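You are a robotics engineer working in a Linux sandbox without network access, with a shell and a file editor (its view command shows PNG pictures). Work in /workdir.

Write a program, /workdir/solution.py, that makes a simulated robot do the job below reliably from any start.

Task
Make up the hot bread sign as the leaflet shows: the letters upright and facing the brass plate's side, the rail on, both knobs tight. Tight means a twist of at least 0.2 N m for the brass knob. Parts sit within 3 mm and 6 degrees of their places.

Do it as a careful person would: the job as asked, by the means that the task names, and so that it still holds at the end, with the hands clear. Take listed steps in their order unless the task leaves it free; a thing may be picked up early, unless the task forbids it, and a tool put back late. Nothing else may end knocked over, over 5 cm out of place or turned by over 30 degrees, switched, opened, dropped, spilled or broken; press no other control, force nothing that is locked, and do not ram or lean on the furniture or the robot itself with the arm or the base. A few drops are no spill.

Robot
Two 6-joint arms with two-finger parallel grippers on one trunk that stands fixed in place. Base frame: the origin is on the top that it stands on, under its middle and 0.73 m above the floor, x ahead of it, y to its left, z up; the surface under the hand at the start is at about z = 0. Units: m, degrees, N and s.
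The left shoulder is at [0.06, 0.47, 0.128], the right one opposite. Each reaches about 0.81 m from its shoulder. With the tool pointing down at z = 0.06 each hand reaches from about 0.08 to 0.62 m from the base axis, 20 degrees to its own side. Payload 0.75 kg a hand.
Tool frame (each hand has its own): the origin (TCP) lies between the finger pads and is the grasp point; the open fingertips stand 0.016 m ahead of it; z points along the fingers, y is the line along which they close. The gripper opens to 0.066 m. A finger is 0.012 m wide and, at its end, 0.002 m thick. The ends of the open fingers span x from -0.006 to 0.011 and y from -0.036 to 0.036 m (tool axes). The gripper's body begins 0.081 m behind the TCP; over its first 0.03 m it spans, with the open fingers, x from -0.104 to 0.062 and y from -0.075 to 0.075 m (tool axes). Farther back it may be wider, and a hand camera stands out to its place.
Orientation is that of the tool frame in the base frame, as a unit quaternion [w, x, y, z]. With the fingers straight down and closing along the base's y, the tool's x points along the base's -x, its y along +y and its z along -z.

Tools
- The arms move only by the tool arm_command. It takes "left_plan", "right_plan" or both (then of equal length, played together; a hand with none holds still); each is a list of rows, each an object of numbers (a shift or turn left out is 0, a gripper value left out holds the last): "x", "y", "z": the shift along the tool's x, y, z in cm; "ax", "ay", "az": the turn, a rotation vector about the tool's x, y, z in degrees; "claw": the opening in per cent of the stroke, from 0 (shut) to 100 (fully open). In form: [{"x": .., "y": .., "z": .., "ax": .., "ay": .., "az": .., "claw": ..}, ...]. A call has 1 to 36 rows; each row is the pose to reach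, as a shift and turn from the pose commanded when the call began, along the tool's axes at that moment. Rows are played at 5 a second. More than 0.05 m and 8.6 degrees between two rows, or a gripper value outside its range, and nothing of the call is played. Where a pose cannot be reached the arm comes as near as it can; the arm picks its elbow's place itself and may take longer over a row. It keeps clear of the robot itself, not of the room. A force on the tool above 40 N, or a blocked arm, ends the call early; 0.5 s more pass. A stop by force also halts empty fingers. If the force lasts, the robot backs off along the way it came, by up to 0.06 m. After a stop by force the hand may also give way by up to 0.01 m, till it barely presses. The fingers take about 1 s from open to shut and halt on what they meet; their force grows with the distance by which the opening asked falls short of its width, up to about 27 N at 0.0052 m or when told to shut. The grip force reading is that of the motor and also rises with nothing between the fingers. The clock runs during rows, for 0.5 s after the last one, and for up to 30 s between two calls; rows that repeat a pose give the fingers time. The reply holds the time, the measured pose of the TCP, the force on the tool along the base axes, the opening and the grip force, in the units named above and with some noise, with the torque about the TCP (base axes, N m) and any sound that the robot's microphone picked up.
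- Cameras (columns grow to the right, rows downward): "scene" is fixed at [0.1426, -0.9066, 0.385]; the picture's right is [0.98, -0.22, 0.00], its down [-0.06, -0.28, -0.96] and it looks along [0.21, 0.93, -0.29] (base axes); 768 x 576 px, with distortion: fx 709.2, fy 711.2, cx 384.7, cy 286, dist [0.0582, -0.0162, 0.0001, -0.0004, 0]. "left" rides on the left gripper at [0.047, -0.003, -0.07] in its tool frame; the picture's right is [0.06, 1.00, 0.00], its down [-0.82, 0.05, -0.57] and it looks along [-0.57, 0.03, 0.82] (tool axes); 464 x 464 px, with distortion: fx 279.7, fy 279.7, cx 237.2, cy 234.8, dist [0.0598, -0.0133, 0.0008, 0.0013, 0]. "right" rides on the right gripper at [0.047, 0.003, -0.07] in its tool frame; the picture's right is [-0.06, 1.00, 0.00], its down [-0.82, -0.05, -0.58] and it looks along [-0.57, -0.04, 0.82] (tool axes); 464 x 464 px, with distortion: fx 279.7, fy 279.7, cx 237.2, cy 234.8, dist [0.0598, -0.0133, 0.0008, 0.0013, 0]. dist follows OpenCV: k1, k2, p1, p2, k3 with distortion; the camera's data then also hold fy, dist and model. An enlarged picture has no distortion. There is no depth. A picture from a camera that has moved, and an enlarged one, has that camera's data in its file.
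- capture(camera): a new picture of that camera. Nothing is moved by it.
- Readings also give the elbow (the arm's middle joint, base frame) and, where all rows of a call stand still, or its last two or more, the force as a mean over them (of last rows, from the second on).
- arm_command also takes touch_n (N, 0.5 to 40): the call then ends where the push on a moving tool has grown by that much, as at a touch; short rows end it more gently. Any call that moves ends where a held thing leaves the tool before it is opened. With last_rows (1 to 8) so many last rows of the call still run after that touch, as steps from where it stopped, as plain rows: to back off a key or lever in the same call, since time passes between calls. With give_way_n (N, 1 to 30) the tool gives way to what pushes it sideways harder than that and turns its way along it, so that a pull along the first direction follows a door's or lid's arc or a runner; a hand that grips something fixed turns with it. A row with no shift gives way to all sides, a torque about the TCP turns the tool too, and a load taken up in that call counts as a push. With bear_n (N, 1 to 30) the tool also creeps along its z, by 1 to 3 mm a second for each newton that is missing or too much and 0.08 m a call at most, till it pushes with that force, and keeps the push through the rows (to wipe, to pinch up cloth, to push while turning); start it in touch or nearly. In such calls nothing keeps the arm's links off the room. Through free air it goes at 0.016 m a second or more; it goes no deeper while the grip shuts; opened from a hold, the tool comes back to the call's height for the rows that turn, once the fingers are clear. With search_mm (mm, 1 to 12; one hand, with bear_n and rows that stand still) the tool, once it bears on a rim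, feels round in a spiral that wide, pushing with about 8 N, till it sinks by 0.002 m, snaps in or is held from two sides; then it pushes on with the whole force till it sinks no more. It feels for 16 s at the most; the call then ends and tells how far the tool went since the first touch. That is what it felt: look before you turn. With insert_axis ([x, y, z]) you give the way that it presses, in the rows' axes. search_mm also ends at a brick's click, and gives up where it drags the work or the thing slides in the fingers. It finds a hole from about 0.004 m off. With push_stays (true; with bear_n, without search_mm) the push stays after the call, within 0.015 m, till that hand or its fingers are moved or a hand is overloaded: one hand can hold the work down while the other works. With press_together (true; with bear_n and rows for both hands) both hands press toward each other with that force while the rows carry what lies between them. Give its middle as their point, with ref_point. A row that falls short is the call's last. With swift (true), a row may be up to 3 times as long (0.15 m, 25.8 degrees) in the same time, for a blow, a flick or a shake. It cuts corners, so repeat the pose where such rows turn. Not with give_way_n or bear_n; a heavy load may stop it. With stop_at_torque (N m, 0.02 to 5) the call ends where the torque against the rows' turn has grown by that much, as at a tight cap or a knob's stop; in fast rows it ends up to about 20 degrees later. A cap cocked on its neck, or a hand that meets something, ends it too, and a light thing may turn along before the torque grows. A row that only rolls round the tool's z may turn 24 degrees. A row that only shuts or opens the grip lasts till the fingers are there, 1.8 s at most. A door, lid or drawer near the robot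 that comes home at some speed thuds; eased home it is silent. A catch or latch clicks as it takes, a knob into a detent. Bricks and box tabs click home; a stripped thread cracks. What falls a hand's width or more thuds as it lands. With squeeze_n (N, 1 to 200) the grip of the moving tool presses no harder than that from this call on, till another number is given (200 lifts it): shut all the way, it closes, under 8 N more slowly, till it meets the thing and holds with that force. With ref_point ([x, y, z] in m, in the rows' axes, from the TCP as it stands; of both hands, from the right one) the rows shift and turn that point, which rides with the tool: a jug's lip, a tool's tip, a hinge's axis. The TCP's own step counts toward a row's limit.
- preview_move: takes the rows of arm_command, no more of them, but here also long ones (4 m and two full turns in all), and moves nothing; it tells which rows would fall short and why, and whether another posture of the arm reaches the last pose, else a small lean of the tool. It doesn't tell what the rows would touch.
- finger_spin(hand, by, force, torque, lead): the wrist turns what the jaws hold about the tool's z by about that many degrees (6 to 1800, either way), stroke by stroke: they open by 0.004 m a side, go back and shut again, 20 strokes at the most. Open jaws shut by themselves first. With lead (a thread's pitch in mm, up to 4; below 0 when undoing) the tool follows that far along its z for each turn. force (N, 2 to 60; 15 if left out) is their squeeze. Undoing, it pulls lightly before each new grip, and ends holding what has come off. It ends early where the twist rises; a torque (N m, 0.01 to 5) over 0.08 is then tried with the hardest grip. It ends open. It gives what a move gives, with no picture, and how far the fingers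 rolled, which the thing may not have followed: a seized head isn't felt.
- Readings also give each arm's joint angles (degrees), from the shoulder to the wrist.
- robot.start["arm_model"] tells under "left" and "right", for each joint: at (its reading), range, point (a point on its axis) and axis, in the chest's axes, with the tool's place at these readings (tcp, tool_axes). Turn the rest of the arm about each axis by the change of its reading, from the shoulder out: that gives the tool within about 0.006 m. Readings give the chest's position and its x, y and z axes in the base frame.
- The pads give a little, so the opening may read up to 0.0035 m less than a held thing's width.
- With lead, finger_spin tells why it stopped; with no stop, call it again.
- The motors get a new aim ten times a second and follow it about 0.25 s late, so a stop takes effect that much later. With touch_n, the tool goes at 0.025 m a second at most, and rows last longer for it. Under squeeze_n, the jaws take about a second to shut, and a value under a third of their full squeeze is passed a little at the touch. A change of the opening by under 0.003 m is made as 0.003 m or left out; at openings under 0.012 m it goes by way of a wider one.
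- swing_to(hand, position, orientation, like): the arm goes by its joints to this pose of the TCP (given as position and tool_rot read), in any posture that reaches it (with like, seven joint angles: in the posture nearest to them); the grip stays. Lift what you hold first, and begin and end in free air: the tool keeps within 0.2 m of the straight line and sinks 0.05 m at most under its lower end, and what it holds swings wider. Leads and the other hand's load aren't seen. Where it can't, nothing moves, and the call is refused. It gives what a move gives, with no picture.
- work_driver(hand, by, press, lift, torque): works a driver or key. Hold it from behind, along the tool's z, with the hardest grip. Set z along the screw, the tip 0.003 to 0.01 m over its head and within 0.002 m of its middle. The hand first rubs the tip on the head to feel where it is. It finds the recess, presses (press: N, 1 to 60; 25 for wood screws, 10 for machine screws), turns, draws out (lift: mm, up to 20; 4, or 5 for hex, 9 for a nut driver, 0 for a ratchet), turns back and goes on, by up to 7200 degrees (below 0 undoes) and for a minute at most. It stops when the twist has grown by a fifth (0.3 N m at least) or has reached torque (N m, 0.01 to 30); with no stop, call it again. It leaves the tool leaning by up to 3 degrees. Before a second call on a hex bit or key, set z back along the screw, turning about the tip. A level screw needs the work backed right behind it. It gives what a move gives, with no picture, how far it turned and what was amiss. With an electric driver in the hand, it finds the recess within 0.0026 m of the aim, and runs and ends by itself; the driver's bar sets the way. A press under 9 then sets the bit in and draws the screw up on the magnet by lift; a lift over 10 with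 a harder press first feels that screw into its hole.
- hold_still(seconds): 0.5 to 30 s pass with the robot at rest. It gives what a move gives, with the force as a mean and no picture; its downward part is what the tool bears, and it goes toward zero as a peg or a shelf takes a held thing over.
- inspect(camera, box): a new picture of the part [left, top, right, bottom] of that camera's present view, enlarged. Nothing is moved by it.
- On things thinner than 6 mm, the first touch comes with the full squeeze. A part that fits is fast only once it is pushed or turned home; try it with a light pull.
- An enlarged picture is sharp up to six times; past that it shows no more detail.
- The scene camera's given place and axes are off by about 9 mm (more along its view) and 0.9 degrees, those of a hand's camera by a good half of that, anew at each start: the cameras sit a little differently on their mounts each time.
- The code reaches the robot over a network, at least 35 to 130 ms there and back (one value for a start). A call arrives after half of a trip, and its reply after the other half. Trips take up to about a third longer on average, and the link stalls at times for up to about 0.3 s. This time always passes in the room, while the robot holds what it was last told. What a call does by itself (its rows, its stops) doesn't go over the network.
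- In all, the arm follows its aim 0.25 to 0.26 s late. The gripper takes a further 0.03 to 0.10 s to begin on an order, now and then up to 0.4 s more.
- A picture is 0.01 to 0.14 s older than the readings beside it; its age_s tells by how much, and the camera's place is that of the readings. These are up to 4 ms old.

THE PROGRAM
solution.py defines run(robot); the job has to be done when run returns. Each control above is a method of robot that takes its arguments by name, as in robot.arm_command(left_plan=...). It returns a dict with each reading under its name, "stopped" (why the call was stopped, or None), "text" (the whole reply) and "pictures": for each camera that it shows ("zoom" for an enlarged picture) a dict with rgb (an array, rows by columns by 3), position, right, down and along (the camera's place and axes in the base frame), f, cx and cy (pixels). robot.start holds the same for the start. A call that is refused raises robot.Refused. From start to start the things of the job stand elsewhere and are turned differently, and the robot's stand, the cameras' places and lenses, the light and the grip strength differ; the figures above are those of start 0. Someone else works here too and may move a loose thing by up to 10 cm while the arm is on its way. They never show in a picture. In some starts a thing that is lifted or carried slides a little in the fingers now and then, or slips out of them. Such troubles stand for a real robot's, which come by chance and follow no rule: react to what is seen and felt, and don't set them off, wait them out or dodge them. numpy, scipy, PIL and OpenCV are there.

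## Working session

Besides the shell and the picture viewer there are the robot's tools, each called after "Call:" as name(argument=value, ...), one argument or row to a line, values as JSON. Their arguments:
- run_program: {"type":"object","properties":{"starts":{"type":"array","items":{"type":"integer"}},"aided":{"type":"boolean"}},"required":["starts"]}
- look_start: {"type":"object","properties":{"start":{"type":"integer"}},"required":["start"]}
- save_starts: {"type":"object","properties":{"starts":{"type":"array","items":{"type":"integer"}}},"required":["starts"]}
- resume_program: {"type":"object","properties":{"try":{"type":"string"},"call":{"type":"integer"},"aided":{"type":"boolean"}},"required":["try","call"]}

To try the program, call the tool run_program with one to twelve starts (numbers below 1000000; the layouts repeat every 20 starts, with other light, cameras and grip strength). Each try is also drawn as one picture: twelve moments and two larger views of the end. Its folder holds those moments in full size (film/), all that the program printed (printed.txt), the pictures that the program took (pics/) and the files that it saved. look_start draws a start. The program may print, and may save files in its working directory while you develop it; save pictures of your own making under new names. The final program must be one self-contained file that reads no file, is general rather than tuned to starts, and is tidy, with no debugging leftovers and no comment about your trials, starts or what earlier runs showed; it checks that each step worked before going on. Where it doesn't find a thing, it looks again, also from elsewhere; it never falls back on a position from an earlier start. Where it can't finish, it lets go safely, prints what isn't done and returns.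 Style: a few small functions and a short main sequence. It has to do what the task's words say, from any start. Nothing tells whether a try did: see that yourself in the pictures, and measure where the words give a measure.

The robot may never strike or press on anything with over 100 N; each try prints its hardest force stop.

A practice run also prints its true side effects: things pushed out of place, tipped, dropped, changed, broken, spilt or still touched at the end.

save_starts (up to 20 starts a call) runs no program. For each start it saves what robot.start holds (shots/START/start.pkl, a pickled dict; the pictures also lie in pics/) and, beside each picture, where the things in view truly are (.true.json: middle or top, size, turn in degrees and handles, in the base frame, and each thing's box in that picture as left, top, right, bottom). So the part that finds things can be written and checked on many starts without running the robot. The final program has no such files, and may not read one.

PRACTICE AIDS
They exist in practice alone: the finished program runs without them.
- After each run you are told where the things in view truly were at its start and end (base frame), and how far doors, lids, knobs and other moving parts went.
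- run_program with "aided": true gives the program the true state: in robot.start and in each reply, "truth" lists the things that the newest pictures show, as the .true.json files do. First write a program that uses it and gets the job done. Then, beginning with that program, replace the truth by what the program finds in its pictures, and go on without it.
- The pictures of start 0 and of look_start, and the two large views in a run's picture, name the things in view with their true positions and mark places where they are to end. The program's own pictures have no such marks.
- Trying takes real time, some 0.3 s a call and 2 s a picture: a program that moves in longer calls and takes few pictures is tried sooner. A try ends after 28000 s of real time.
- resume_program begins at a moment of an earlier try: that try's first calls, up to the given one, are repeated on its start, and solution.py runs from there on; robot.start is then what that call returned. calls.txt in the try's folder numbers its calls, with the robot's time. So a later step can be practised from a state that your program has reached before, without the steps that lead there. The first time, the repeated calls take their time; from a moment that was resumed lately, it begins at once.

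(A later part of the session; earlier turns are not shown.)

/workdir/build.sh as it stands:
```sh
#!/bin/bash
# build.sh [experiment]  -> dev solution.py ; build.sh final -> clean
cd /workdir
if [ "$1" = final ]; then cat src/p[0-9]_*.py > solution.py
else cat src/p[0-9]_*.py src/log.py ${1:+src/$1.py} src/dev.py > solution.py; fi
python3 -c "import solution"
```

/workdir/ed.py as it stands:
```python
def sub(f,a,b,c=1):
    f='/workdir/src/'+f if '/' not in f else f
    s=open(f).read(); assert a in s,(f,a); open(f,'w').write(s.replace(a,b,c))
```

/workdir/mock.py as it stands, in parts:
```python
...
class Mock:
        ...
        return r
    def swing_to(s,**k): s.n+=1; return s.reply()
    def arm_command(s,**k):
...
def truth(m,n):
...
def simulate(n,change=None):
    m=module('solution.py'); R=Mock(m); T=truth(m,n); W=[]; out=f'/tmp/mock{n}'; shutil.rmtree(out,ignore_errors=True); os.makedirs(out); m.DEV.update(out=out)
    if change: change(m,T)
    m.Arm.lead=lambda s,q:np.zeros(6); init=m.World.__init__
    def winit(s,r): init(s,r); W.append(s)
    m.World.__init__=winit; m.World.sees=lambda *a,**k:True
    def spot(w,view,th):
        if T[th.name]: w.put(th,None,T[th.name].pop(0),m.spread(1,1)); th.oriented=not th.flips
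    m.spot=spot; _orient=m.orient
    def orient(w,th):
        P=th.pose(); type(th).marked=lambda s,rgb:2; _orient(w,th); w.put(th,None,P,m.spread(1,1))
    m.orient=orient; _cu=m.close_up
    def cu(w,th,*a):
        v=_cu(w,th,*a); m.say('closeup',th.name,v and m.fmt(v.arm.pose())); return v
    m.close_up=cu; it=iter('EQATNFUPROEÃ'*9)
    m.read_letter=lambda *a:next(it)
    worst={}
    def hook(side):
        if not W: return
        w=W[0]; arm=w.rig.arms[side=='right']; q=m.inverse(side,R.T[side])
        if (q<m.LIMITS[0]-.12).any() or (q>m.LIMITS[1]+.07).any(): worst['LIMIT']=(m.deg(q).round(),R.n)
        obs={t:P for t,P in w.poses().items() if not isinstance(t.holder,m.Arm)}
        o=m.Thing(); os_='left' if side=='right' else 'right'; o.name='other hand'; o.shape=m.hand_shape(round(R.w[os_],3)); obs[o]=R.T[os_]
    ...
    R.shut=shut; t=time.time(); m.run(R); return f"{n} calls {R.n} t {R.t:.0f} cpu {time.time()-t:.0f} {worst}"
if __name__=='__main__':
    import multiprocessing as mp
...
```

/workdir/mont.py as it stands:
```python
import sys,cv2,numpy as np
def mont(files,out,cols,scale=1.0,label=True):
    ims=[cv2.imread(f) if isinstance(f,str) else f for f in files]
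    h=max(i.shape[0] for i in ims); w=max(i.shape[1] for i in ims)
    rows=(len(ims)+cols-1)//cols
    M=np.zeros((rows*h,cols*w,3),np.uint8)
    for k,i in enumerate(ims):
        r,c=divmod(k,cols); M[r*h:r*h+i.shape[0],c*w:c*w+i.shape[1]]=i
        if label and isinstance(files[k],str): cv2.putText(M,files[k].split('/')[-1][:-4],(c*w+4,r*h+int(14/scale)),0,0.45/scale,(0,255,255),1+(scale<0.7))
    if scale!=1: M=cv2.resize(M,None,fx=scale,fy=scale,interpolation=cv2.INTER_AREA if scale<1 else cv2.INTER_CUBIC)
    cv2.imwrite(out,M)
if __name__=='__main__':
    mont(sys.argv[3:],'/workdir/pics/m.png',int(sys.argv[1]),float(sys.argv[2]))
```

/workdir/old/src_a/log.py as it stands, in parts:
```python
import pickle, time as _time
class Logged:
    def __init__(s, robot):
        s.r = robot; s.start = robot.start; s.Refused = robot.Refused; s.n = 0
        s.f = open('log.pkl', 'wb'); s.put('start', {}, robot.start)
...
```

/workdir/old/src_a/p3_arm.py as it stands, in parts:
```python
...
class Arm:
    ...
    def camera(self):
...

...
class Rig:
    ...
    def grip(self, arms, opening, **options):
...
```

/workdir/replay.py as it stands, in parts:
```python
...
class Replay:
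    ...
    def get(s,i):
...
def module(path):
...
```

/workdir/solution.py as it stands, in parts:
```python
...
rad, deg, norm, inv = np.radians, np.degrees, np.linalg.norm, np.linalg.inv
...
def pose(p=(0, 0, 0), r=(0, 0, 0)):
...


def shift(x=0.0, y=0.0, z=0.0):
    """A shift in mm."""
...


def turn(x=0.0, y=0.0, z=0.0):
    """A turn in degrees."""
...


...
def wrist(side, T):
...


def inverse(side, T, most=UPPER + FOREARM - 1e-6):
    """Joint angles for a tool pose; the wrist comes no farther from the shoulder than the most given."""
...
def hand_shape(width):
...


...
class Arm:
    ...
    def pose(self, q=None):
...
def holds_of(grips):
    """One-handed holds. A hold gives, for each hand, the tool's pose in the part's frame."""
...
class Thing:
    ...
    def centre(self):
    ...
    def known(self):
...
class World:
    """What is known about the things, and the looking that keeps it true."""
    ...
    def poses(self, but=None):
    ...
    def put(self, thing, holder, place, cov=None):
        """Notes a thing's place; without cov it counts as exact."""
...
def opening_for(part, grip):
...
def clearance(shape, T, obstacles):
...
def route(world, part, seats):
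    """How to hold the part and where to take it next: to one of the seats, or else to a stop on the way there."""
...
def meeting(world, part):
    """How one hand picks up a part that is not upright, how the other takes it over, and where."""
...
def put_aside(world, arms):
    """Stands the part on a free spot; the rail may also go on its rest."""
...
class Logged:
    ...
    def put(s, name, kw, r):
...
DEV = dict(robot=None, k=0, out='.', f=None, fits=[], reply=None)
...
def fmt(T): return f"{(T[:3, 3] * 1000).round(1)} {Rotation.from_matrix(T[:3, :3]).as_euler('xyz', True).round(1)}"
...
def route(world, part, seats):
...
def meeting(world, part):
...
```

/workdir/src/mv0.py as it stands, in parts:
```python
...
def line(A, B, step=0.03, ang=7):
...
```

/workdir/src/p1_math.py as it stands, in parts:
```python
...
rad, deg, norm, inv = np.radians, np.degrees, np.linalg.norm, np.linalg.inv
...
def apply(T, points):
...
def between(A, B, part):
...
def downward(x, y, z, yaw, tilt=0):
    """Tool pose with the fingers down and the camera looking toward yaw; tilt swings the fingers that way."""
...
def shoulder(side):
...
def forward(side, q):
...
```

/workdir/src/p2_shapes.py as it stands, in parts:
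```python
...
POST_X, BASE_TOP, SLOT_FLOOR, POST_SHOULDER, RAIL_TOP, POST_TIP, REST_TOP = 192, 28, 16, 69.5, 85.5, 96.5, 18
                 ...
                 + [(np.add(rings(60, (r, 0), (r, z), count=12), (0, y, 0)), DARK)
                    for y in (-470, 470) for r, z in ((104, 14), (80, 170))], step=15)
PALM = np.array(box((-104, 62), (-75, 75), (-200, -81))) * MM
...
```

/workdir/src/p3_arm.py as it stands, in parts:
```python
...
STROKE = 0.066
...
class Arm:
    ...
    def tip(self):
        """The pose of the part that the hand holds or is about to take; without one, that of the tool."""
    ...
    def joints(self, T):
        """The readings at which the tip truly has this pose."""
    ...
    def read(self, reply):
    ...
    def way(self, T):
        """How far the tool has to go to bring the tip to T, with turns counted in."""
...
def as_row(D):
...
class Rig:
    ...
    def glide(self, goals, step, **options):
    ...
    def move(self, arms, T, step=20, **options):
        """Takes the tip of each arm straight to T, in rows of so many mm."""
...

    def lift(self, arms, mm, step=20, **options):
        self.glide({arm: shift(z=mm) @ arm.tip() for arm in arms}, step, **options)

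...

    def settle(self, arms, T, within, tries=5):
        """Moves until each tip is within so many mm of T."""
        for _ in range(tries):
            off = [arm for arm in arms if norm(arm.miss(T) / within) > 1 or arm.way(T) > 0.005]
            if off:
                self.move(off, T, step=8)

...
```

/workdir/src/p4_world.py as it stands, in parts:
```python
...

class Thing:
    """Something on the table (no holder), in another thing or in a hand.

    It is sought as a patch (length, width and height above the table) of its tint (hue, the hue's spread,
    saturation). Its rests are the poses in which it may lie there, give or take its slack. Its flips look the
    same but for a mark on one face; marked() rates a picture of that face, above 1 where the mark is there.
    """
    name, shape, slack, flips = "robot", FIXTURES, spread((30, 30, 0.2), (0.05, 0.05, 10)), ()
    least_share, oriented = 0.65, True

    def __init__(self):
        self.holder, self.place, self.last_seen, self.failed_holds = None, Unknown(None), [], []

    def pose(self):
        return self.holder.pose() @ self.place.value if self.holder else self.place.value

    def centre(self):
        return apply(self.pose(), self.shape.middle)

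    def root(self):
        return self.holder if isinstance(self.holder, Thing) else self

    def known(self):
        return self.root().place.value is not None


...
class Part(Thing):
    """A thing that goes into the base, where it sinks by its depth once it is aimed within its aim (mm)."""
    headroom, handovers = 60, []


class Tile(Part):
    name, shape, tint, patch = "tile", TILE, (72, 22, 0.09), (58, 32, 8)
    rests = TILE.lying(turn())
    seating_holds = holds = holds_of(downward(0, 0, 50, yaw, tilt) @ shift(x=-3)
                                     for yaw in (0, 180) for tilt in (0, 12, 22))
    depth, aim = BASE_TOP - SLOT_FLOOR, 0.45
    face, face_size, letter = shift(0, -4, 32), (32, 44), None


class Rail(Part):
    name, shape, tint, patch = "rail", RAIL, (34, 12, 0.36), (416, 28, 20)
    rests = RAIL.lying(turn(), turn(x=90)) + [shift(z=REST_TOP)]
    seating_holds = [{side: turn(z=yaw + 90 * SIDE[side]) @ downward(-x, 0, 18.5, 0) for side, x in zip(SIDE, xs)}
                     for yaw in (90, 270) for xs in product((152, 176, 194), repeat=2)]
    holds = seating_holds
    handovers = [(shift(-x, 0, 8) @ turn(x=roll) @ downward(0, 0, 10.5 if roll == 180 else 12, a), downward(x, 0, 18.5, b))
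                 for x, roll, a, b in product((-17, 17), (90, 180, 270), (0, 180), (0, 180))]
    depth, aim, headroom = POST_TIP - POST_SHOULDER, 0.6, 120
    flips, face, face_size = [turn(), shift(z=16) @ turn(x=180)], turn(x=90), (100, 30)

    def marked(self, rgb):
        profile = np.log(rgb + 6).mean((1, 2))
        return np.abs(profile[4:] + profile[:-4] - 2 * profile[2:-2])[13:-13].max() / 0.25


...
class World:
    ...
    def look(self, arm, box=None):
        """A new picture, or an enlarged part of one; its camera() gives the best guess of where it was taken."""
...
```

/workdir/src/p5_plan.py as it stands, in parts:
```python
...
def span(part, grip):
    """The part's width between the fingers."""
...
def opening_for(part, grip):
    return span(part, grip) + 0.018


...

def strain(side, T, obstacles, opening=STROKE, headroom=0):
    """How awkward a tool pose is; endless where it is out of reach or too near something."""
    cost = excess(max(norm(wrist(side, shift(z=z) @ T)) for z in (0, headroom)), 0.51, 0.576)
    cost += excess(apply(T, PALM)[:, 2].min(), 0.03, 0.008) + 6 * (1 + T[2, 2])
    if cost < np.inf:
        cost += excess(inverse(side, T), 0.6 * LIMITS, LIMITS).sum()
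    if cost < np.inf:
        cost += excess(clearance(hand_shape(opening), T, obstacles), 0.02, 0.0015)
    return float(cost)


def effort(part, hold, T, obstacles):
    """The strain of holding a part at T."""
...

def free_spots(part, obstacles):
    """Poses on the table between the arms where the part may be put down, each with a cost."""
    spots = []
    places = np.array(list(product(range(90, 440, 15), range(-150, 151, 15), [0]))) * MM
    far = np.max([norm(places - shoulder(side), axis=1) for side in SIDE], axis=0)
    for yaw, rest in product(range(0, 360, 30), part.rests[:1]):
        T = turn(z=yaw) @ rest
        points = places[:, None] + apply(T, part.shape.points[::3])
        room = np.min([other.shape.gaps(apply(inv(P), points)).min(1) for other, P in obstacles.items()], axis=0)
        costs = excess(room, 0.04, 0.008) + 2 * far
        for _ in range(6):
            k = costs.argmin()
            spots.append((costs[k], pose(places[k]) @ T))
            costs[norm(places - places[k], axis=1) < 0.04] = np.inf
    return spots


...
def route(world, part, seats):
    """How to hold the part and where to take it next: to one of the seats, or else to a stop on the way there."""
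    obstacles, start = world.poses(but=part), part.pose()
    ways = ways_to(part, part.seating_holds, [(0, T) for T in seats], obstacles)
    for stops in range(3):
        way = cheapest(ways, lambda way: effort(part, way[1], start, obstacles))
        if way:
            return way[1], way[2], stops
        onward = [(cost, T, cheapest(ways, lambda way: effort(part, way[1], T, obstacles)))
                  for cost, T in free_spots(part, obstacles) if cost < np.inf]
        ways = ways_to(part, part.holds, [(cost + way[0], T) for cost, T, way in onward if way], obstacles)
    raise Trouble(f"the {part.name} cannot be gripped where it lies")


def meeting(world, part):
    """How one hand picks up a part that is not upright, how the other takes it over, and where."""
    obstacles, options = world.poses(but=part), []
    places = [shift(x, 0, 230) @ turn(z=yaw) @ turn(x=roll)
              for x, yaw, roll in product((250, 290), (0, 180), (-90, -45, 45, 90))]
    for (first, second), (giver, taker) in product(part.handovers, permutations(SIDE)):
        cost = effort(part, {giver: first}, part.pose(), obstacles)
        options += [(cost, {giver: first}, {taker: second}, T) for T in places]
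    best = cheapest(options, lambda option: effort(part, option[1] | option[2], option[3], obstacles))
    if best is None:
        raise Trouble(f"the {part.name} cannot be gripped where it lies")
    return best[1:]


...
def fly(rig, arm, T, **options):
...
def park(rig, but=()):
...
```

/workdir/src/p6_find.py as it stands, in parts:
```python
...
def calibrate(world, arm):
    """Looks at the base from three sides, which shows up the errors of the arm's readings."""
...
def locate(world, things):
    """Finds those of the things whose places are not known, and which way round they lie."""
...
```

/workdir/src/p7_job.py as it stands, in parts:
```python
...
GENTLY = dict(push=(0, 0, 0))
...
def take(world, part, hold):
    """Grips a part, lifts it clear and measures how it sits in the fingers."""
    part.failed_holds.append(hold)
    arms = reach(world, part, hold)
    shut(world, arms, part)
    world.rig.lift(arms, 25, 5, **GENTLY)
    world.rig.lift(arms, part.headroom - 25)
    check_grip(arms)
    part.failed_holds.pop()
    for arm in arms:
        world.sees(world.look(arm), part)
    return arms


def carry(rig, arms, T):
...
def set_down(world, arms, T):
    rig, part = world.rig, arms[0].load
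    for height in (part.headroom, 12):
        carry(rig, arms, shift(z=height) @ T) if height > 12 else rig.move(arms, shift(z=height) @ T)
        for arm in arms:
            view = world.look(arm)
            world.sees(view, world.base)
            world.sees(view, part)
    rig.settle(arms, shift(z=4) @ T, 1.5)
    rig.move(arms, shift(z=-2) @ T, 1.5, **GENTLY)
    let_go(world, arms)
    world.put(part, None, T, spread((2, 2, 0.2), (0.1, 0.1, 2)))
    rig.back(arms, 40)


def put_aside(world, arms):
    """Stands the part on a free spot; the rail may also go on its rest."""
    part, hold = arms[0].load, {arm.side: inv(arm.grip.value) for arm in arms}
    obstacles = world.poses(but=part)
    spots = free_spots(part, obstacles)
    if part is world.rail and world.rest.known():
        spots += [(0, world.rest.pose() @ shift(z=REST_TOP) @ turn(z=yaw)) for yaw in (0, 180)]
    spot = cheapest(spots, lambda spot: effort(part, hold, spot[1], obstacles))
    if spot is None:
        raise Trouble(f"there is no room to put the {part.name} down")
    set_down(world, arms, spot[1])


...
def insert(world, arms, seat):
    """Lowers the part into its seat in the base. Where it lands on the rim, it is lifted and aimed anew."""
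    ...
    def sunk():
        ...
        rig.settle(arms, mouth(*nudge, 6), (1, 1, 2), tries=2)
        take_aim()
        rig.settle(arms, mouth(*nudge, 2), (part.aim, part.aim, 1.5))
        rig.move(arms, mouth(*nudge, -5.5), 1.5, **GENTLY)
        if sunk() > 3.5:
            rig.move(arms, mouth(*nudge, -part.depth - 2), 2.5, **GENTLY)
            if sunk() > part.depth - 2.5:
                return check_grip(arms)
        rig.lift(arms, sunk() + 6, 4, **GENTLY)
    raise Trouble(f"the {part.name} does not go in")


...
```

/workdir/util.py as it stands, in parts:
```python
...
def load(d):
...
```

```bash
cd /workdir && export OMP_NUM_THREADS=1 OPENBLAS_NUM_THREADS=1 && cat > plan.py <<'E'
"""planner only: routes every part of every layout"""
from mock import *
def setup(n,tweak=None):
    m=module('solution.py'); m.say=lambda *a:None
    if tweak: exec(tweak,vars(m))
    R=Mock(m); m.DEV['robot']=R; T=truth(m,n); w=m.World(R)
    for th in w.things[1:9]:
        if T[th.name]: w.put(th,None,T[th.name].pop(0))
    return m,w
def why(m,w,part,holds,P):
    ob=w.poses(but=part); out=[]
    for h in holds:
        row=[]
        for s,g in h.items():
            T=P@g; d=max(m.norm(m.wrist(s,m.shift(z=z)@T)) for z in(0,part.headroom)); c=min((m.clearance(m.hand_shape(m.opening_for(part,g)),T,{o:Q}),o.name) for o,Q in ob.items())
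            row.append((d,f"{s[0]} {m.fmt(g)} d{d:.3f} q{m.deg(m.inverse(s,T)).round()} {c[1]} {c[0]*1000:.0f}"))
        out+=[r[1] for r in row if r[0]<.6]
    print(*dict.fromkeys(' '.join(o.split()) for o in out),sep='\n')
def go(a):
    n,tweak=a; m,w=setup(n,tweak); out=[]
    for t,l in zip(w.tiles,'EQATNFUPROEÃ'): t.letter=l
    def inst(p,seats,name):
        try:
            if p.pose()[2,2]<.9:
                a,b,T=m.meeting(w,p); out.append('MEET'+list(a)[0][0]); arm=w.rig.arms['right' in b]; arm.load=p; arm.grip.value=m.inv(b[arm.side])
                m.set_down=lambda w,arms,T:(w.put(p,None,T),out.append(' '.join(m.fmt(T).split()))); m.put_aside(w,[arm]); arm.load=None
            while 1:
                h,g,st=m.route(w,p,[w.base.pose()@s for s in seats]); ob=w.poses(but=p)
                d=max(m.norm(m.wrist(s,m.shift(z=z)@P@G)) for s,G in h.items() for P in(p.pose(),g) for z in(0,p.headroom))
                c=min(m.clearance(m.hand_shape(m.opening_for(p,G)),P@G,ob) for G in h.values() for P in(p.pose(),g)); s,G=list(h.items())[0]; tilt=round(m.deg(np.arccos(-G[2,2].clip(-1,1))))
                out.append(f"{name}{s[0]}{tilt or ''}"+'>'*bool(st)+f"[d{d*1000:.0f}]"*int(d>.56)+f"[c{c*1000:.0f}]"*int(c<.004)); w.put(p,None,g)
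                if not st: return w.put(p,w.base,m.inv(w.base.pose())@g)
        except m.Trouble as e:
            out.append(f'{name}FAILS')
            if len(sys.argv)>2 and sys.argv[2]=='why':
                H=p.seating_holds if p.pose()[2,2]>.9 else m.holds_of(a for a,b in p.handovers if (p.pose()@a)[2,2]<-.5)
                print(n,name,'start'); why(m,w,p,H,p.pose()); print('seat'); why(m,w,p,p.seating_holds,w.base.pose()@seats[0]) if name!='rail' else 0
            w.put(p,w.base,seats[0])
    for l,x in zip(m.WORD,m.SLOT_X):
        seat=m.shift(x,0,16); inst(min([t for t in w.tiles if t.letter==l and t.holder is not w.base],key=lambda t:m.norm(t.centre()-(w.base.pose()@seat)[:3,3])),[seat],l)
    inst(w.rail,[m.shift(z=70)@m.turn(z=y) for y in(0,180)],'rail')
    for k,x in zip(sorted([k for k in w.knobs if k.known()],key=lambda k:k.centre()[1]),sorted((-192,192),key=lambda x:(w.base.pose()@m.shift(x))[1,3])): inst(k,[m.shift(x,0,91)@m.turn(z=y) for y in m.ANY_YAW],'k')
    return f"{n} "+' '.join(out)
if __name__=='__main__':
    import multiprocessing as mp
    L=[int(a) for a in sys.argv[1].split(',')] if len(sys.argv)>1 and sys.argv[1] else range(20)
    for r in (map if len(sys.argv)>2 and sys.argv[2]=='why' else mp.Pool(2).imap)(go,[(n,sys.argv[3] if len(sys.argv)>3 else None) for n in L]): print(r)
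E
time python3 plan.py 6,10,12,14,15,19 why
```

```text
6 P start
r [ 3. 0. 50.] [180. 0. 180.] d0.252 q[ 28. -26. 60. -0. 56. 132.] robot -28
r [ 2.9 0. 50.6] [180. 12. 180.] d0.271 q[ 37. -19. 56. -8. 63. 146.] robot -14
r [ 2.8 0. 51.1] [180. 22. 180.] d0.285 q[ 43. -12. 52. -13. 69. 153.] robot -1
r [-3. 0. 50.] [180. 0. -0.] d0.255 q[ 30. -26. 60. 0. 56. -46.] robot -2
r [-2.9 0. 50.6] [180. 12. -0.] d0.235 q[ 18. -31. 64. 13. 51. -66.] robot -16
r [-2.8 0. 51.1] [180. 22. -0.] d0.219 q[ 6. -33. 68. 27. 51. -87.] robot -25
seat
l [ 3. 0. 50.] [180. 0. 180.] d0.467 q[-50. 18. 7. -0. 65. 41.] base 18
l [ 2.9 0. 50.6] [180. 12. 180.] d0.438 q[-46. 14. 15. -11. 53. 51.] base 16
l [ 2.8 0. 51.1] [180. 22. 180.] d0.413 q[-42. 11. 21. -23. 46. 64.] base 13
l [-3. 0. 50.] [180. 0. -0.] d0.462 q[ -49. 18. 8. 0. 64. -138.] base 19
l [-2.9 0. 50.6] [180. 12. -0.] d0.490 q[ -53. 23. -0. 8. 76. -144.] base 19
l [-2.8 0. 51.1] [180. 22. -0.] d0.511 q[ -55. 29. -8. 13. 87. -147.] base 17
6 PFAILS Ãr> Ãl Or> Ol Ql12 Ur12 Er Nl> Nr Tl> Tr El> Er raill kr kl
10 rail start
r [152. -0. 18.5] [180. 0. -0.] d0.455 q[ 27. 20. 15. 0. 55. -63.] base 50
r [176. -0. 18.5] [180. 0. -0.] d0.446 q[ 24. 18. 18. 0. 54. -66.] base 50
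r [194. -0. 18.5] [180. 0. -0.] d0.440 q[ 21. 17. 19. 0. 53. -69.] base 50
l [-176. 0. 18.5] [180. 0. 180.] d0.598 q[-50. 49. -38. -0. 78. 40.] rail rest 10
l [-194. 0. 18.5] [180. 0. 180.] d0.585 q[-49. 46. -31. -0. 75. 41.] rail rest 10
seat
10 Pr> Pr Ãr> Ãr Or> Or12 Ql Ur> Ul El Nl Tl Er> El MEETl [ 420. -135. 0.] [ 0. 0. -90.] railFAILS kr kl
12 E start
l [ 3. 0. 50.] [180. 0. 180.] d0.244 q[-21. -30. 62. -0. 57. 53.] robot -19
l [ 2.9 0. 50.6] [180. 12. 180.] d0.228 q[ -7. -35. 66. -14. 55. 75.] robot -28
l [ 2.8 0. 51.1] [180. 22. 180.] d0.215 q[ 8. -35. 69. -26. 56. 96.] robot -28
l [-3. 0. 50.] [180. 0. -0.] d0.241 q[ -19. -31. 63. 0. 58. -125.] robot -28
l [-2.9 0. 50.6] [180. 12. -0.] d0.257 q[ -30. -23. 59. 9. 63. -141.] robot -18
l [-2.8 0. 51.1] [180. 22. -0.] d0.269 q[ -37. -16. 56. 14. 69. -150.] robot -10
seat
r [ 3. 0. 50.] [180. 0. 180.] d0.424 q[ 54. 10. 19. -0. 61. 143.] tile 12
r [ 2.9 0. 50.6] [180. 12. 180.] d0.452 q[ 58. 16. 11. -7. 73. 149.] tile 12
r [ 2.8 0. 51.1] [180. 22. 180.] d0.474 q[ 60. 22. 4. -11. 83. 152.] tile 12
r [-3. 0. 50.] [180. 0. -0.] d0.428 q[ 55. 11. 18. 0. 61. -36.] tile 14
r [-2.9 0. 50.6] [180. 12. -0.] d0.397 q[ 51. 6. 26. 10. 49. -46.] tile 14
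r [-2.8 0. 51.1] [180. 22. -0.] d0.371 q[ 47. 3. 32. 23. 41. -60.] tile 12
12 Pr> Pl Ãr> Ãl Or22 Ql Ur Er Nl22[d566] Tl> Tr EFAILS raill kr kl
14 rail start

seat
14 Pr> Pl Ãr22[d576] Or22 Ql12 Ur Er Nl> Nr Tl> Tr El> Er railFAILS kr kl[d574]
15 Q start
l [ 3. 0. 50.] [180. 0. 180.] d0.241 q[-31. -31. 63. -0. 58. 74.] robot -7
l [ 2.9 0. 50.6] [180. 12. 180.] d0.234 q[-15. -32. 65. -14. 58. 98.] robot -7
l [ 2.8 0. 51.1] [180. 22. 180.] d0.229 q[ -2. -29. 65. -25. 61. 116.] robot -7
l [-3. 0. 50.] [180. 0. -0.] d0.240 q[ -29. -31. 63. 0. 58. -104.] robot -7
l [-2.9 0. 50.6] [180. 12. -0.] d0.247 q[ -43. -27. 62. 12. 62. -124.] robot -7
l [-2.8 0. 51.1] [180. 22. -0.] d0.252 q[ -52. -21. 60. 19. 66. -137.] robot -7
seat
l [ 3. 0. 50.] [180. 0. 180.] d0.532 q[-66. 31. -15. -0. 73. 28.] base 22
r [ 3. 0. 50.] [180. 0. 180.] d0.561 q[ 68. 38. -26. -0. 78. 162.] base 22
l [ 2.9 0. 50.6] [180. 12. 180.] d0.497 q[-64. 25. -3. -7. 58. 33.] base 19
r [ 2.9 0. 50.6] [180. 12. 180.] d0.598 q[ 69. 49. -46. -3. 98. 163.] base 19
l [ 2.8 0. 51.1] [180. 22. 180.] d0.467 q[-62. 21. 6. -16. 45. 42.] base 17
l [-3. 0. 50.] [180. 0. -0.] d0.527 q[ -66. 30. -13. 0. 72. -152.] base 22
r [-3. 0. 50.] [180. 0. -0.] d0.567 q[ 68. 39. -29. 0. 79. -18.] base 22
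l [-2.9 0. 50.6] [180. 12. -0.] d0.561 q[ -68. 38. -26. 5. 88. -155.] base 19
r [-2.9 0. 50.6] [180. 12. -0.] d0.529 q[ 67. 31. -13. 5. 61. -21.] base 19
l [-2.8 0. 51.1] [180. 22. -0.] d0.586 q[ -70. 47. -39. 9. 103. -155.] base 17
r [-2.8 0. 51.1] [180. 22. -0.] d0.496 q[ 65. 26. -3. 11. 46. -27.] base 17
15 E start
l [ 3. 0. 50.] [180. 0. 180.] d0.237 q[-13. -32. 64. -0. 58. 92.] robot -7
l [ 2.9 0. 50.6] [180. 12. 180.] d0.239 q[ 3. -30. 63. -13. 61. 114.] robot -7
l [ 2.8 0. 51.1] [180. 22. 180.] d0.240 q[ 14. -25. 63. -21. 65. 130.] robot -7
l [-3. 0. 50.] [180. 0. -0.] d0.237 q[-11. -32. 64. 0. 58. -86.] robot -7
l [-2.9 0. 50.6] [180. 12. -0.] d0.236 q[ -27. -31. 64. 14. 60. -109.] robot -7
l [-2.8 0. 51.1] [180. 22. -0.] d0.236 q[ -39. -27. 64. 22. 64. -126.] robot -7
seat
r [ 3. 0. 50.] [180. 0. 180.] d0.410 q[ 59. 8. 23. -0. 60. 153.] tile 12
r [ 2.9 0. 50.6] [180. 12. 180.] d0.441 q[ 62. 14. 14. -5. 73. 158.] tile 12
r [ 2.8 0. 51.1] [180. 22. 180.] d0.465 q[ 64. 20. 7. -8. 83. 160.] tile 12
r [-3. 0. 50.] [180. 0. -0.] d0.414 q[ 59. 9. 21. 0. 60. -27.] tile 14
r [-2.9 0. 50.6] [180. 12. -0.] d0.381 q[ 56. 3. 30. 8. 47. -35.] tile 14
r [-2.8 0. 51.1] [180. 22. -0.] d0.351 q[ 53. -1. 37. 20. 37. -47.] tile 12
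15 Pr> Pl Ãr> Ãl Or22 QFAILS Ur Er Nl22 Tl> Tr EFAILS raill kr kl
19 rail start
l [-152. 0. 18.5] [180. 0. 180.] d0.510 q[-29. 30. -2. -0. 62. 62.] leaflet 25
r [176. -0. 18.5] [180. 0. -0.] d0.596 q[ 44. 49. -36. 0. 78. -45.] rail rest 8
r [194. -0. 18.5] [180. 0. -0.] d0.584 q[ 43. 45. -30. 0. 75. -46.] leaflet 15
l [-176. 0. 18.5] [180. 0. 180.] d0.500 q[-26. 28. 2. -0. 61. 65.] leaflet 25
l [-194. 0. 18.5] [180. 0. 180.] d0.494 q[-24. 27. 4. -0. 60. 67.] leaflet 25
seat
19 Pr> Pl Ãr22[d576] Or22 Ql Ur Er Nl22 Tl> Tr El> Er railFAILS kr kl
real	0m30.202s
user	0m29.761s
sys	0m0.316s
```

```bash
cd /workdir && cat > src/e13.py <<'E'


def run(robot):
    import re
    world = World(robot); rig = world.rig; arm = rig.arms[1]
    zs = list(range(200, 10, -8)); first = True
    for az, tilt in ((20, 0), (70, 0), (20, 22), (20, -22)):
        for q5 in (0, 45, 90, 135, 170):
            fly(rig, arm, pose(shoulder('right') * (1, 1, 0)) @ turn(z=az) @ downward(220, 0, 220, -q5))
            out = []
            for r in (105, 120, 135, 150, 165, 180, 195):
                rows = [as_row(inv(arm.aim) @ pose(shoulder('right') * (1, 1, 0)) @ turn(z=az) @ downward(r, 0, z, -q5, tilt)) for z in zs]
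                t = robot.preview_move(right_plan=rows)['text']
                if first: print(t[:600]); first = False
                k = re.findall(r'rows? (\d+)', t)
                out.append(zs[int(k[0]) - 1] if k else 0)
            print(az, tilt, q5, out)
E
./build.sh e13
```

```text
(no output)
```

Call:
run_program(
  starts=[0],
)

```text
start 0: the program ran to its end; ended at 69 s after 162 calls; force stops 0; side effects: none; picture: runs/019_start0/film.png
truly, at the start (base frame, m): sign base middle [0.291, 0.0, 0.048], turned -84.0 degrees; letter e tile middle [0.231, 0.373, 0.035], turned -67.0 degrees; letter q tile middle [0.249, 0.33, 0.035], turned -67.0 degrees; letter t tile middle [0.286, 0.396, 0.055], turned -67.0 degrees; letter n tile middle [0.304, 0.354, 0.055], turned -67.0 degrees; letter u tile middle [0.227, -0.301, 0.035], turned -85.0 degrees; letter p tile middle [0.231, -0.347, 0.035], turned -85.0 degrees; letter o tile middle [0.287, -0.296, 0.055], turned -85.0 degrees; letter e tile middle [0.29, -0.342, 0.055], turned -85.0 degrees; accented letter a tile middle [0.294, -0.388, 0.055], turned -85.0 degrees; sign rail middle [0.438, -0.003, 0.026], turned -89.0 degrees; brass knob middle [0.512, 0.215, 0.013], turned -165.0 degrees; brass knob middle [0.52, -0.387, 0.013], turned -123.0 degrees; letter r tile middle [0.234, -0.393, 0.035], turned -85.0 degrees; letter block middle [0.261, -0.345, 0.018], turned -85.0 degrees; letter f tile middle [0.322, 0.312, 0.055], turned -67.0 degrees
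truly, at the end (base frame, m): sign base middle [0.291, 0.0, 0.048], turned -84.0 degrees; letter e tile middle [0.231, 0.373, 0.035], turned -67.0 degrees; letter q tile middle [0.249, 0.33, 0.035], turned -67.0 degrees; letter t tile middle [0.286, 0.396, 0.055], turned -67.0 degrees; letter n tile middle [0.304, 0.354, 0.055], turned -67.0 degrees; letter u tile middle [0.227, -0.301, 0.035], turned -85.0 degrees; letter p tile middle [0.231, -0.347, 0.035], turned -85.0 degrees; letter o tile middle [0.287, -0.296, 0.055], turned -85.0 degrees; letter e tile middle [0.29, -0.342, 0.055], turned -85.0 degrees; accented letter a tile middle [0.294, -0.388, 0.055], turned -85.0 degrees; sign rail middle [0.438, -0.003, 0.026], turned -89.0 degrees; brass knob middle [0.512, 0.215, 0.013], turned -165.0 degrees; brass knob middle [0.52, -0.387, 0.013], turned -123.0 degrees; letter r tile middle [0.234, -0.393, 0.035], turned -85.0 degrees; letter block middle [0.261, -0.345, 0.018], turned -85.0 degrees; letter f tile middle [0.322, 0.312, 0.055], turned -67.0 degrees
right hand would fall short: row 14, 15, 16, 17, 18, 19, 20, 21, 22, 23, 24 (row 14: the arm would meet the robot's body; short by 0.008 m and 0.0 degrees; no clear posture reaches the last pose from here)
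20 0 0 [96, 96, 32, 0, 0, 0, 0]
20 0 45 [96, 96, 96, 64, 32, 0, 0]
20 0 90 [96, 96, 96, 96, 64, 0, 0]
20 0 135 [96, 96, 96, 80, 48, 0, 0]
20 0 170 [96, 96, 56, 16, 0, 0, 0]
70 0 0 [104, 80, 32, 0, 0, 0, 0]
70 0 45 [104, 96, 96, 72, 40, 0, 0]
70 0 90 [104, 104, 96, 72, 40, 0, 0]
70 0 135 [104, 104, 80, 64, 0, 0, 0]
70 0 170 [104, 72, 48, 16, 0, 0, 0]
20 22 0 [96, 88, 64, 48, 32, 32, 32]
20 22 45 [128, 104, 88, 72, 56, 48, 0]
20 22 90 [104, 96, 96, 96, 64, 16, 0]
20 22 135 [96, 96, 96, 72, 0, 0, 0]
20 22 170 [96, 96, 0, 0, 0, 0, 0]
20 -22 0 [96, 88, 0, 0, 0, 0, 0]
20 -22 45 [96, 96, 96, 0, 0, 0, 0]
20 -22 90 [104, 96, 96, 96, 56, 0, 0]
20 -22 135 [112, 96, 96, 80, 64, 48, 24]
20 -22 170 [128, 120, 112, 104, 80, 64, 48]
```

```bash
cd /workdir && export OMP_NUM_THREADS=1 OPENBLAS_NUM_THREADS=1 && python3 - <<'E'
from ed import sub
sub('p2_shapes.py','((104, 14), (80, 170))','((104, 14), (60, 170))')
sub('p3_arm.py','''    def lift(self, arms, mm, step=20, **options):
        self.glide({arm: shift(z=mm) @ arm.tip() for arm in arms}, step, **options)''','''    def lift(self, arms, by, step=20, **options):
        self.glide({arm: by @ arm.tip() for arm in arms}, step, **options)''')
sub('p3_arm.py','''    def settle(self''','''    def clears_body(self, arm, T):
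        """Asks whether the tool may come down to T, with a little to spare, without meeting the robot itself."""
        T = between(pose(T[:3, 3]), pose(shoulder(arm.side)), 0.03) @ pose(r=T[:3, :3]) @ arm.grip.value
        path = [*np.linspace(arm.q, arm.joints(shift(z=150) @ T), 5), arm.joints(shift(z=-5) @ T)]
        rows = [as_row(inv(arm.aim) @ forward(arm.side, q)) for q in path]
        return "robot's body" not in self.robot.preview_move(**{arm.side + "_plan": rows})["text"]

    def settle(self''')
sub('p4_world.py','headroom, handovers = 60, []','lift, handovers = shift(z=60), []')
sub('p4_world.py','depth, aim, headroom = POST_TIP - POST_SHOULDER, 0.6, 120','depth, aim, lift = POST_TIP - POST_SHOULDER, 0.6, shift(-40, 0, 120)')
sub('p4_world.py','''    seating_holds = holds = holds_of(downward(0, 0, 50, yaw, tilt) @ shift(x=-3)
                                     for yaw in (0, 180) for tilt in (0, 12, 22))
''','''    seating_holds = holds_of(downward(0, 0, 50, yaw, tilt) @ shift(x=-3) for yaw in (0, 180) for tilt in (0, 12, 22))
    holds = seating_holds + holds_of(downward(0, 0, z, yaw + flip, tilt) @ shift(x=-3) for flip in (0, 180)
                                     for z, yaw, tilt in ((48, 0, -22), (58, 90, 0)))
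''')
sub('p4_world.py','''    handovers = [(shift(-x, 0, 8) @ turn(x=roll) @ downward(0, 0, 10.5 if roll == 180 else 12, a), downward(x, 0, 18.5, b))
                 for x, roll, a, b in product((-17, 17), (90, 180, 270), (0, 180), (0, 180))]
''','''    handovers = [(turn(z=a) @ shift(z=8) @ turn(x=roll) @ pinch(-26, -5.5, 0, tilt), turn(z=a) @ downward(17, 0, 18.5, b))
                 for a, b, roll, tilt in product((0, 180), (0, 180), (90, 180, 270), (0, 30))]
''')
sub('p4_world.py','''class Thing:''','''def pinch(x, z, yaw, tilt):
    """A tilted tool pose, given by where the lowest corner of the fingertips is."""
    return downward(x, 0, z, yaw, tilt) @ shift(-9, 0, -16)


class Thing:''')
sub('p5_plan.py','return span(part, grip) + 0.018','return min(span(part, grip) + 0.018, 0.038)')
sub('p5_plan.py','opening=STROKE, headroom=0','opening=STROKE, lift=np.eye(4)')
sub('p5_plan.py','max(norm(wrist(side, shift(z=z) @ T)) for z in (0, headroom))','max(norm(wrist(side, T)), norm(wrist(side, lift @ T)))')
sub('p5_plan.py','part.headroom','part.lift')
sub('p5_plan.py','''def free_spots(''','''def picking_effort(world, part, hold, obstacles):
    cost = effort(part, hold, part.pose(), obstacles) + sum(hold is failed for failed in part.failed_holds)
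    for arm in world.rig.arms:
        near = cost < np.inf and arm.side in hold and norm(part.centre() - shoulder(arm.side)) < 0.26
        if near and not world.rig.clears_body(arm, part.pose() @ hold[arm.side]):
            return np.inf
    return cost


def free_spots(''')
sub('p5_plan.py','''    strains = [strain(side, T @ grip, obstacles, opening_for(part, grip), part.lift) for side, grip in hold.items()]
    return sum(strains) + sum(hold is failed for failed in part.failed_holds)
''','''    return sum(strain(side, T @ grip, obstacles, opening_for(part, grip), part.lift) for side, grip in hold.items())
''')
sub('p5_plan.py','obstacles, start = world.poses(but=part), part.pose()','obstacles = world.poses(but=part)')
sub('p5_plan.py','lambda way: effort(part, way[1], start, obstacles)','lambda way: picking_effort(world, part, way[1], obstacles)')
sub('p5_plan.py','cost = effort(part, {giver: first}, part.pose(), obstacles)','cost = picking_effort(world, part, {giver: first}, obstacles)')
sub('p7_job.py','''    world.rig.lift(arms, 25, 5, **GENTLY)
    world.rig.lift(arms, part.headroom - 25)''','''    world.rig.lift(arms, shift(z=25), 5, **GENTLY)
    world.rig.lift(arms, shift(z=-25) @ part.lift)''')
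sub('p7_job.py','''    for height in (part.headroom, 12):
        carry(rig, arms, shift(z=height) @ T) if height > 12 else rig.move(arms, shift(z=height) @ T)
''','''    carry(rig, arms, part.lift @ T)
    for above in (part.lift, shift(z=15)):
        rig.settle(arms, above @ T, 4)
''')
sub('p7_job.py','rig.lift(arms, sunk() + 6, 4','rig.lift(arms, shift(z=sunk() + 6), 4')
sub('p7_job.py','''lambda spot: effort(part, hold, spot[1], obstacles))''','''lambda spot: effort(part, hold, spot[1], obstacles)
                    + min(effort(part, next_hold, spot[1], obstacles) for next_hold in part.seating_holds))''')
s=open('plan.py').read()
s=s.replace("m.shift(z=z)@T)) for z in(0,part.headroom)","z@T)) for z in(np.eye(4),part.lift)").replace("m.shift(z=z)@P@G","z@P@G").replace("for z in(0,p.headroom)","for z in(np.eye(4),p.lift)").replace("{tilt or ''}\"","{tilt or ''}\"+'e'*int(name in m.WORD and abs(G[0,1])>.9)")
open('plan.py','w').write(s)
sub('/workdir/mock.py','''    def swing_to(''','''    def preview_move(s,**k):
        m=s.m; [(a,rows)]=k.items(); a=a[:-5]; r=rows[-1]; T=s.T[a]@m.pose([r.get(c,0)/100 for c in 'xyz'],m.rad([r.get('a'+c,0) for c in 'xyz']))
        C=m.apply(T,[(0,.035,-.11),(0,-.035,-.11)]); bad=(m.norm((C-m.shoulder(a))[:,:2],axis=1)<.16-.33*(C[:,2]-.11))&(C[:,2]<.22)
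        return dict(text="robot's body"*int(bad.any()))
    def swing_to(''')
sub('/workdir/mock.py',"%100>90","%88>83")
E
./build.sh && time python3 plan.py
```

```text
0 Pr> Pl Ãr> Ãl Or22[d564] Ql Ur12 Er Nl22[d565] Tl> Tr Ele> Er raill kr kl
1 Pr> Pl Ãr> Ãl Or> Ol Ql Ur12 Er12 Nl12 Tl22 Ele> Er raill kr kl25> kl
2 Pr Ãr Or Ql Ur12 El Nl Tl Er> El raill kr25> kr kl
3 Pr> Pl Ãr> Ãl Or> Ol Ql22 Ur22 Er12 Nl Tl12 El22 raill kr kl
4 Pr Ãr Or Ql12 Ur El Nl Tl Er> El raill kr kr25> kl
5 Pr> Pl Ãr> Ãl Or22 Ql12 Ur Er Nl> Nr Tl> Tr Ele> Er raill kr kl
6 Pre>[c3] Pl Ãr> Ãl Or> Ol Ql12 Ur12 Er Nl> Nr Tl> Tr Ele> Er raill kr kl
7 Pr> Pl Ãr> Ãl Or> Ol Qle>[c3] Ql Ur12[d568] Er12 Nl Tl12 Ele> Er raill kr kl
8 Pr> Pl Ãr> Ãl Or> Ol Ql Ur22[d567] Er12[d568] Nl Tl El12 raill kr kl
9 Pr22 Ãr12 Or Ql12 Ur Er Nl> Nr Tle> Tr Ele> Er raill kr kl
10 Pr> Pr Ãr Or> Or12 Qle>[c3] Ql Ure> Ul El22 Nl Tl Ere> El MEETl [420. -90. 0.] [ 0. 0. -90.] raill kr kl
11 Pr> Pl Ãr> Ãl Or> Ol Qle>[c3] Ql Ur22[d567] Er12[d568] Nl Tl El22 raill kr kl
12 Pr> Pl Ãr> Ãl Or22 Ql Ur Er Nl22[d566] Tle> Tr El22> Er12 raill kr kl
13 Pr> Pl Ãr22[d564] Or12[d565] Ql12 Ur Er Nl> Nr Tl> Tr Ele> Er raill kr kl
14 Pr12> Pl Ãr22[d576] Or22 Ql12 Ur Er Nl> Nr Tl> Tr Ele> Er railFAILS kr kl[d574]
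15 Pr> Pl Ãr> Ãl Or22 Qle>[c3] Ql Ur Er Nl22 Tl> Tr Ele> Er raill kr kl
16 Pr Ãr Or Ql Ur12 El Nl Tl Ere> El12 raill kr25> kr kl
17 Pr> Pl Ãr> Ãl Or22[d563] Qle>[c3] Ql Ur12 Er Nl12 Tl22 Ele> Er raill kr kl
18 Pr12> Pl Ãr12> Ãl Or22 Ql Ur Er Nl22[d561] Tl> Tr12 El> Er12 raill kr kl
19 Pr> Pl Ãr22[d576] Or22 Ql Ur Er Nl22 Tle> Tr El> Er raill kr kl
real	0m34.393s
user	1m7.734s
sys	0m0.123s
```

```bash
cd /workdir && export OMP_NUM_THREADS=1 OPENBLAS_NUM_THREADS=1 && python3 - <<'E'
from ed import sub
sub('p5_plan.py','0.51, 0.576)','0.51, 0.572)')
sub('p5_plan.py','''    cost = effort(part, hold, part.pose(), obstacles) + sum(hold is failed for failed in part.failed_holds)
''','''    """The effort of a hold where the part lies. Holds that have failed, or that leave the fingers little play, count more."""
    cost = effort(part, hold, part.pose(), obstacles) + sum(hold is failed for failed in part.failed_holds)
    cost += 3 * any(span(part, grip) > 0.03 for grip in hold.values())
''')
E
./build.sh && python3 plan.py 14 why; python3 - <<'E'
from plan import *
m,w=setup(10); p=w.rail; ob=w.poses(but=p)
for yaw in (0,180):
    T=w.rest.pose()@m.shift(z=18)@m.turn(z=yaw); why(m,w,p,[{'right':m.downward(17,0,18.5,b)} for b in(0,180)]+p.holds,T)
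E
```

```text
14 rail start
l [-26.2 -0. -4.9] [ 0. -30. 180.] d0.546 q[-34. 46. -27. -30. 57. 71.] leaflet -3
r [26.2 -0. -4.9] [ 0. -30. -0.] d0.595 q[ 41. 62. -57. 24. 66. -54.] leaflet -15
seat
14 Pr12> Pl Ãr> Ãl Or22 Ql12 Ur Er Nl> Nr Tl> Tr El> Er railFAILS kr kl25> kl
l [-152. 0. 18.5] [180. 0. 180.] d0.417 q[-41. 14. 20. -0. 56. 48.] rail rest 19
r [152. -0. 18.5] [180. 0. -0.] d0.513 q[ 53. 31. -8. 0. 67. -38.] rail rest 19
r [176. -0. 18.5] [180. 0. -0.] d0.495 q[ 51. 28. -2. 0. 64. -40.] rail rest 37
r [194. -0. 18.5] [180. 0. -0.] d0.482 q[ 50. 25. 2. 0. 63. -41.] rail rest 50
l [-176. 0. 18.5] [180. 0. 180.] d0.403 q[-39. 11. 24. -0. 55. 50.] rail rest 37
l [-194. 0. 18.5] [180. 0. 180.] d0.393 q[-36. 10. 27. -0. 54. 53.] base 38
l [152. -0. 18.5] [180. 0. -0.] d0.417 q[-41. 14. 20. -0. 56. 48.] rail rest 19
r [-152. 0. 18.5] [180. 0. 180.] d0.513 q[ 53. 31. -8. 0. 67. -38.] rail rest 19
r [-176. 0. 18.5] [180. 0. 180.] d0.495 q[ 51. 28. -2. 0. 64. -40.] rail rest 37
r [-194. 0. 18.5] [180. 0. 180.] d0.482 q[ 50. 25. 2. 0. 63. -41.] rail rest 50
l [176. -0. 18.5] [180. 0. -0.] d0.403 q[-39. 11. 24. -0. 55. 50.] rail rest 37
l [194. -0. 18.5] [180. 0. -0.] d0.393 q[-36. 10. 27. -0. 54. 53.] base 38
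```

```bash
cd /workdir && cat > src/e14.py <<'E'


def run(robot):
    world = World(robot); rig = world.rig; L, R = rig.arms
    locate(world, [world.base])
    for arm in rig.arms: calibrate(world, arm)
    park(rig); out = []
    fly(rig, L, downward(250, 230, 300, -90, 55))
    for yaw, tilt, width in ((0, 0, 0.038), (90, 0, 0.038), (180, 0, 0.066), (45, 0, 0.02), (90, 80, 0.038)):
        fly(rig, R, downward(250, -80, 220 + tilt * 1.5, yaw, tilt), opening=width)
        v = world.look(L); out.append((v.rgb.astype(np.uint8), v.focal, v.centre, v.dist, inv(v.camera()) @ R.pose(), R.width))
    pickle.dump(out, open('hand.pkl', 'wb'))
    park(rig)
    T = shift(250, 0, 230) @ turn(z=180) @ turn(x=-45)
    for first, second in world.rail.handovers[:12]:
        for roll in (-90, -45, 45, 90):
            T = shift(250, 0, 230) @ turn(x=roll); A, B = T @ first, T @ second
            if A[1, 2] < -0.3 and B[1, 2] > 0.3 and strain('left', A, {}) + strain('right', B, {}) < np.inf:
                print('pose', fmt(A), deg(inverse('left', A)), fmt(B), deg(inverse('right', B)))
                try:
                    fly(rig, L, A, opening=0.02); fly(rig, R, B @ shift(z=-90), opening=0.038)
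                    rows = [as_row(inv(R.aim) @ forward('right', R.joints(B @ shift(z=z)))) for z in range(-60, 21, 10)]
                    print(robot.preview_move(right_plan=rows)['text'][:200])
                except Trouble as e: print(e)
                park(rig, but=[L]); park(rig)
E
./build.sh e14
```

```text
(no output)
```

Call:
run_program(
  starts=[0],
)

```text
start 0: the program ran to its end; ended at 216 s after 67 calls; force stops 0; side effects: none; picture: runs/020_start0/film.png
truly, at the start (base frame, m): sign base middle [0.291, 0.0, 0.048], turned -84.0 degrees; letter e tile middle [0.231, 0.373, 0.035], turned -67.0 degrees; letter q tile middle [0.249, 0.33, 0.035], turned -67.0 degrees; letter t tile middle [0.286, 0.396, 0.055], turned -67.0 degrees; letter n tile middle [0.304, 0.354, 0.055], turned -67.0 degrees; letter u tile middle [0.227, -0.301, 0.035], turned -85.0 degrees; letter p tile middle [0.231, -0.347, 0.035], turned -85.0 degrees; letter o tile middle [0.287, -0.296, 0.055], turned -85.0 degrees; letter e tile middle [0.29, -0.342, 0.055], turned -85.0 degrees; accented letter a tile middle [0.294, -0.388, 0.055], turned -85.0 degrees; sign rail middle [0.438, -0.003, 0.026], turned -89.0 degrees; brass knob middle [0.512, 0.215, 0.013], turned -165.0 degrees; brass knob middle [0.52, -0.387, 0.013], turned -123.0 degrees; letter r tile middle [0.234, -0.393, 0.035], turned -85.0 degrees; letter block middle [0.261, -0.345, 0.018], turned -85.0 degrees; letter f tile middle [0.322, 0.312, 0.055], turned -67.0 degrees
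truly, at the end (base frame, m): sign base middle [0.291, 0.0, 0.048], turned -84.0 degrees; letter e tile middle [0.231, 0.373, 0.035], turned -67.0 degrees; letter q tile middle [0.249, 0.33, 0.035], turned -67.0 degrees; letter t tile middle [0.286, 0.396, 0.055], turned -67.0 degrees; letter n tile middle [0.304, 0.354, 0.055], turned -67.0 degrees; letter u tile middle [0.227, -0.301, 0.035], turned -85.0 degrees; letter p tile middle [0.231, -0.347, 0.035], turned -85.0 degrees; letter o tile middle [0.287, -0.296, 0.055], turned -85.0 degrees; letter e tile middle [0.29, -0.342, 0.055], turned -85.0 degrees; accented letter a tile middle [0.294, -0.388, 0.055], turned -85.0 degrees; sign rail middle [0.438, -0.003, 0.026], turned -89.0 degrees; brass knob middle [0.512, 0.215, 0.013], turned -165.0 degrees; brass knob middle [0.52, -0.387, 0.013], turned -123.0 degrees; letter r tile middle [0.234, -0.393, 0.035], turned -85.0 degrees; letter f tile middle [0.322, 0.312, 0.055], turned -67.0 degrees; letter block middle [0.277, 0.342, 0.018], turned -67.0 degrees
pose [233.    2.5 230. ] [-90.   0. 180.] [ -57.14    5.4    34.16 -134.59   49.64   56.7 ] [267.  -18.5 230. ] [ 90.   0. 180.] [ 50.58   6.52  32.6  127.51  53.18 -52.02]
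every row is in reach
pose [233.    1.8 243.1] [-135.    0. -180.] [-62.12   2.53   5.28 -28.24  44.33 -48.47] [267.  -13.1 243.1] [135.   0. 180.] [56.75  3.95  3.5  31.84 47.31 42.3 ]
every row is in reach
pose [223.8   3.4 244.7] [-130.9   20.7 -157.8] [ -79.48   -0.57   12.41   39.72   36.46 -115.73] [267.  -13.1 243.1] [135.   0. 180.] [56.75  3.95  3.5  31.84 47.31 42.3 ]
every row is in reach
pose [233.    2.5 230. ] [-90.   0. 180.] [ -57.14    5.4    34.16 -134.59   49.64   56.7 ] [267.  -18.5 230. ] [-90.   0.   0.] [ 50.58   6.52  32.6  127.51  53.18 127.98]
every row is in reach
pose [233.    1.8 243.1] [-135.    0. -180.] [-62.12   2.53   5.28 -28.24  44.33 -48.47] [267.  -13.1 243.1] [-135.    0.    0.] [  56.75    3.95    3.5    31.84   47.31 -137.7 ]
every row is in reach
pose [223.8   3.4 244.7] [-130.9   20.7 -157.8] [ -79.48   -0.57   12.41   39.72   36.46 -115.73] [267.  -13.1 243.1] [-135.    0.    0.] [  56.75    3.95    3.5    31.84   47.31 -137.7 ]
every row is in reach
```

```bash
cd /workdir && cat > /tmp/h.py <<'E'
import sys; sys.path.insert(0,'/workdir')
import pickle,cv2,numpy as np,itertools
from mont import mont
B=eval(sys.argv[1]); ims=[]
for rgb,f,c,dist,T,w in pickle.load(open('runs/020_start0/hand.pkl','rb')):
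    k=4; im=cv2.resize((255*(rgb[...,::-1]/255)**.5).astype(np.uint8),None,fx=k,fy=k,interpolation=cv2.INTER_CUBIC)
    pr=lambda P:(cv2.projectPoints(np.array(P,float)/1000,cv2.Rodrigues(T[:3,:3])[0],T[:3,3],np.array([[f[0],0,c[0]],[0,f[1],c[1]],[0,0,1]]),np.array(dist))[0][:,0]+.5)*k
    for b,col in zip(B,[(0,0,255),(0,255,0),(255,0,0),(0,255,255)]):
        P=list(itertools.product(*b)); px=pr(P).astype(int)
        for i in range(8):
            for j in(1,2,4):
                if i&j: cv2.line(im,tuple(px[i].tolist()),tuple(px[i-j].tolist()),col,1)
    u,v=pr([(-10,0,-80)])[0].astype(int).clip(400,464*k-400); ims.append(im[v-400:v+400,u-400:u+400])
mont(ims,'pics/m.png',3,.6)
E
python3 /tmp/h.py "[((-25,25),(-75,75),(-111,-81)),((-104,62),(-23,23),(-150,-81)),((30,66),(-23,23),(-90,-58))]"
```

```text
(no output)
```

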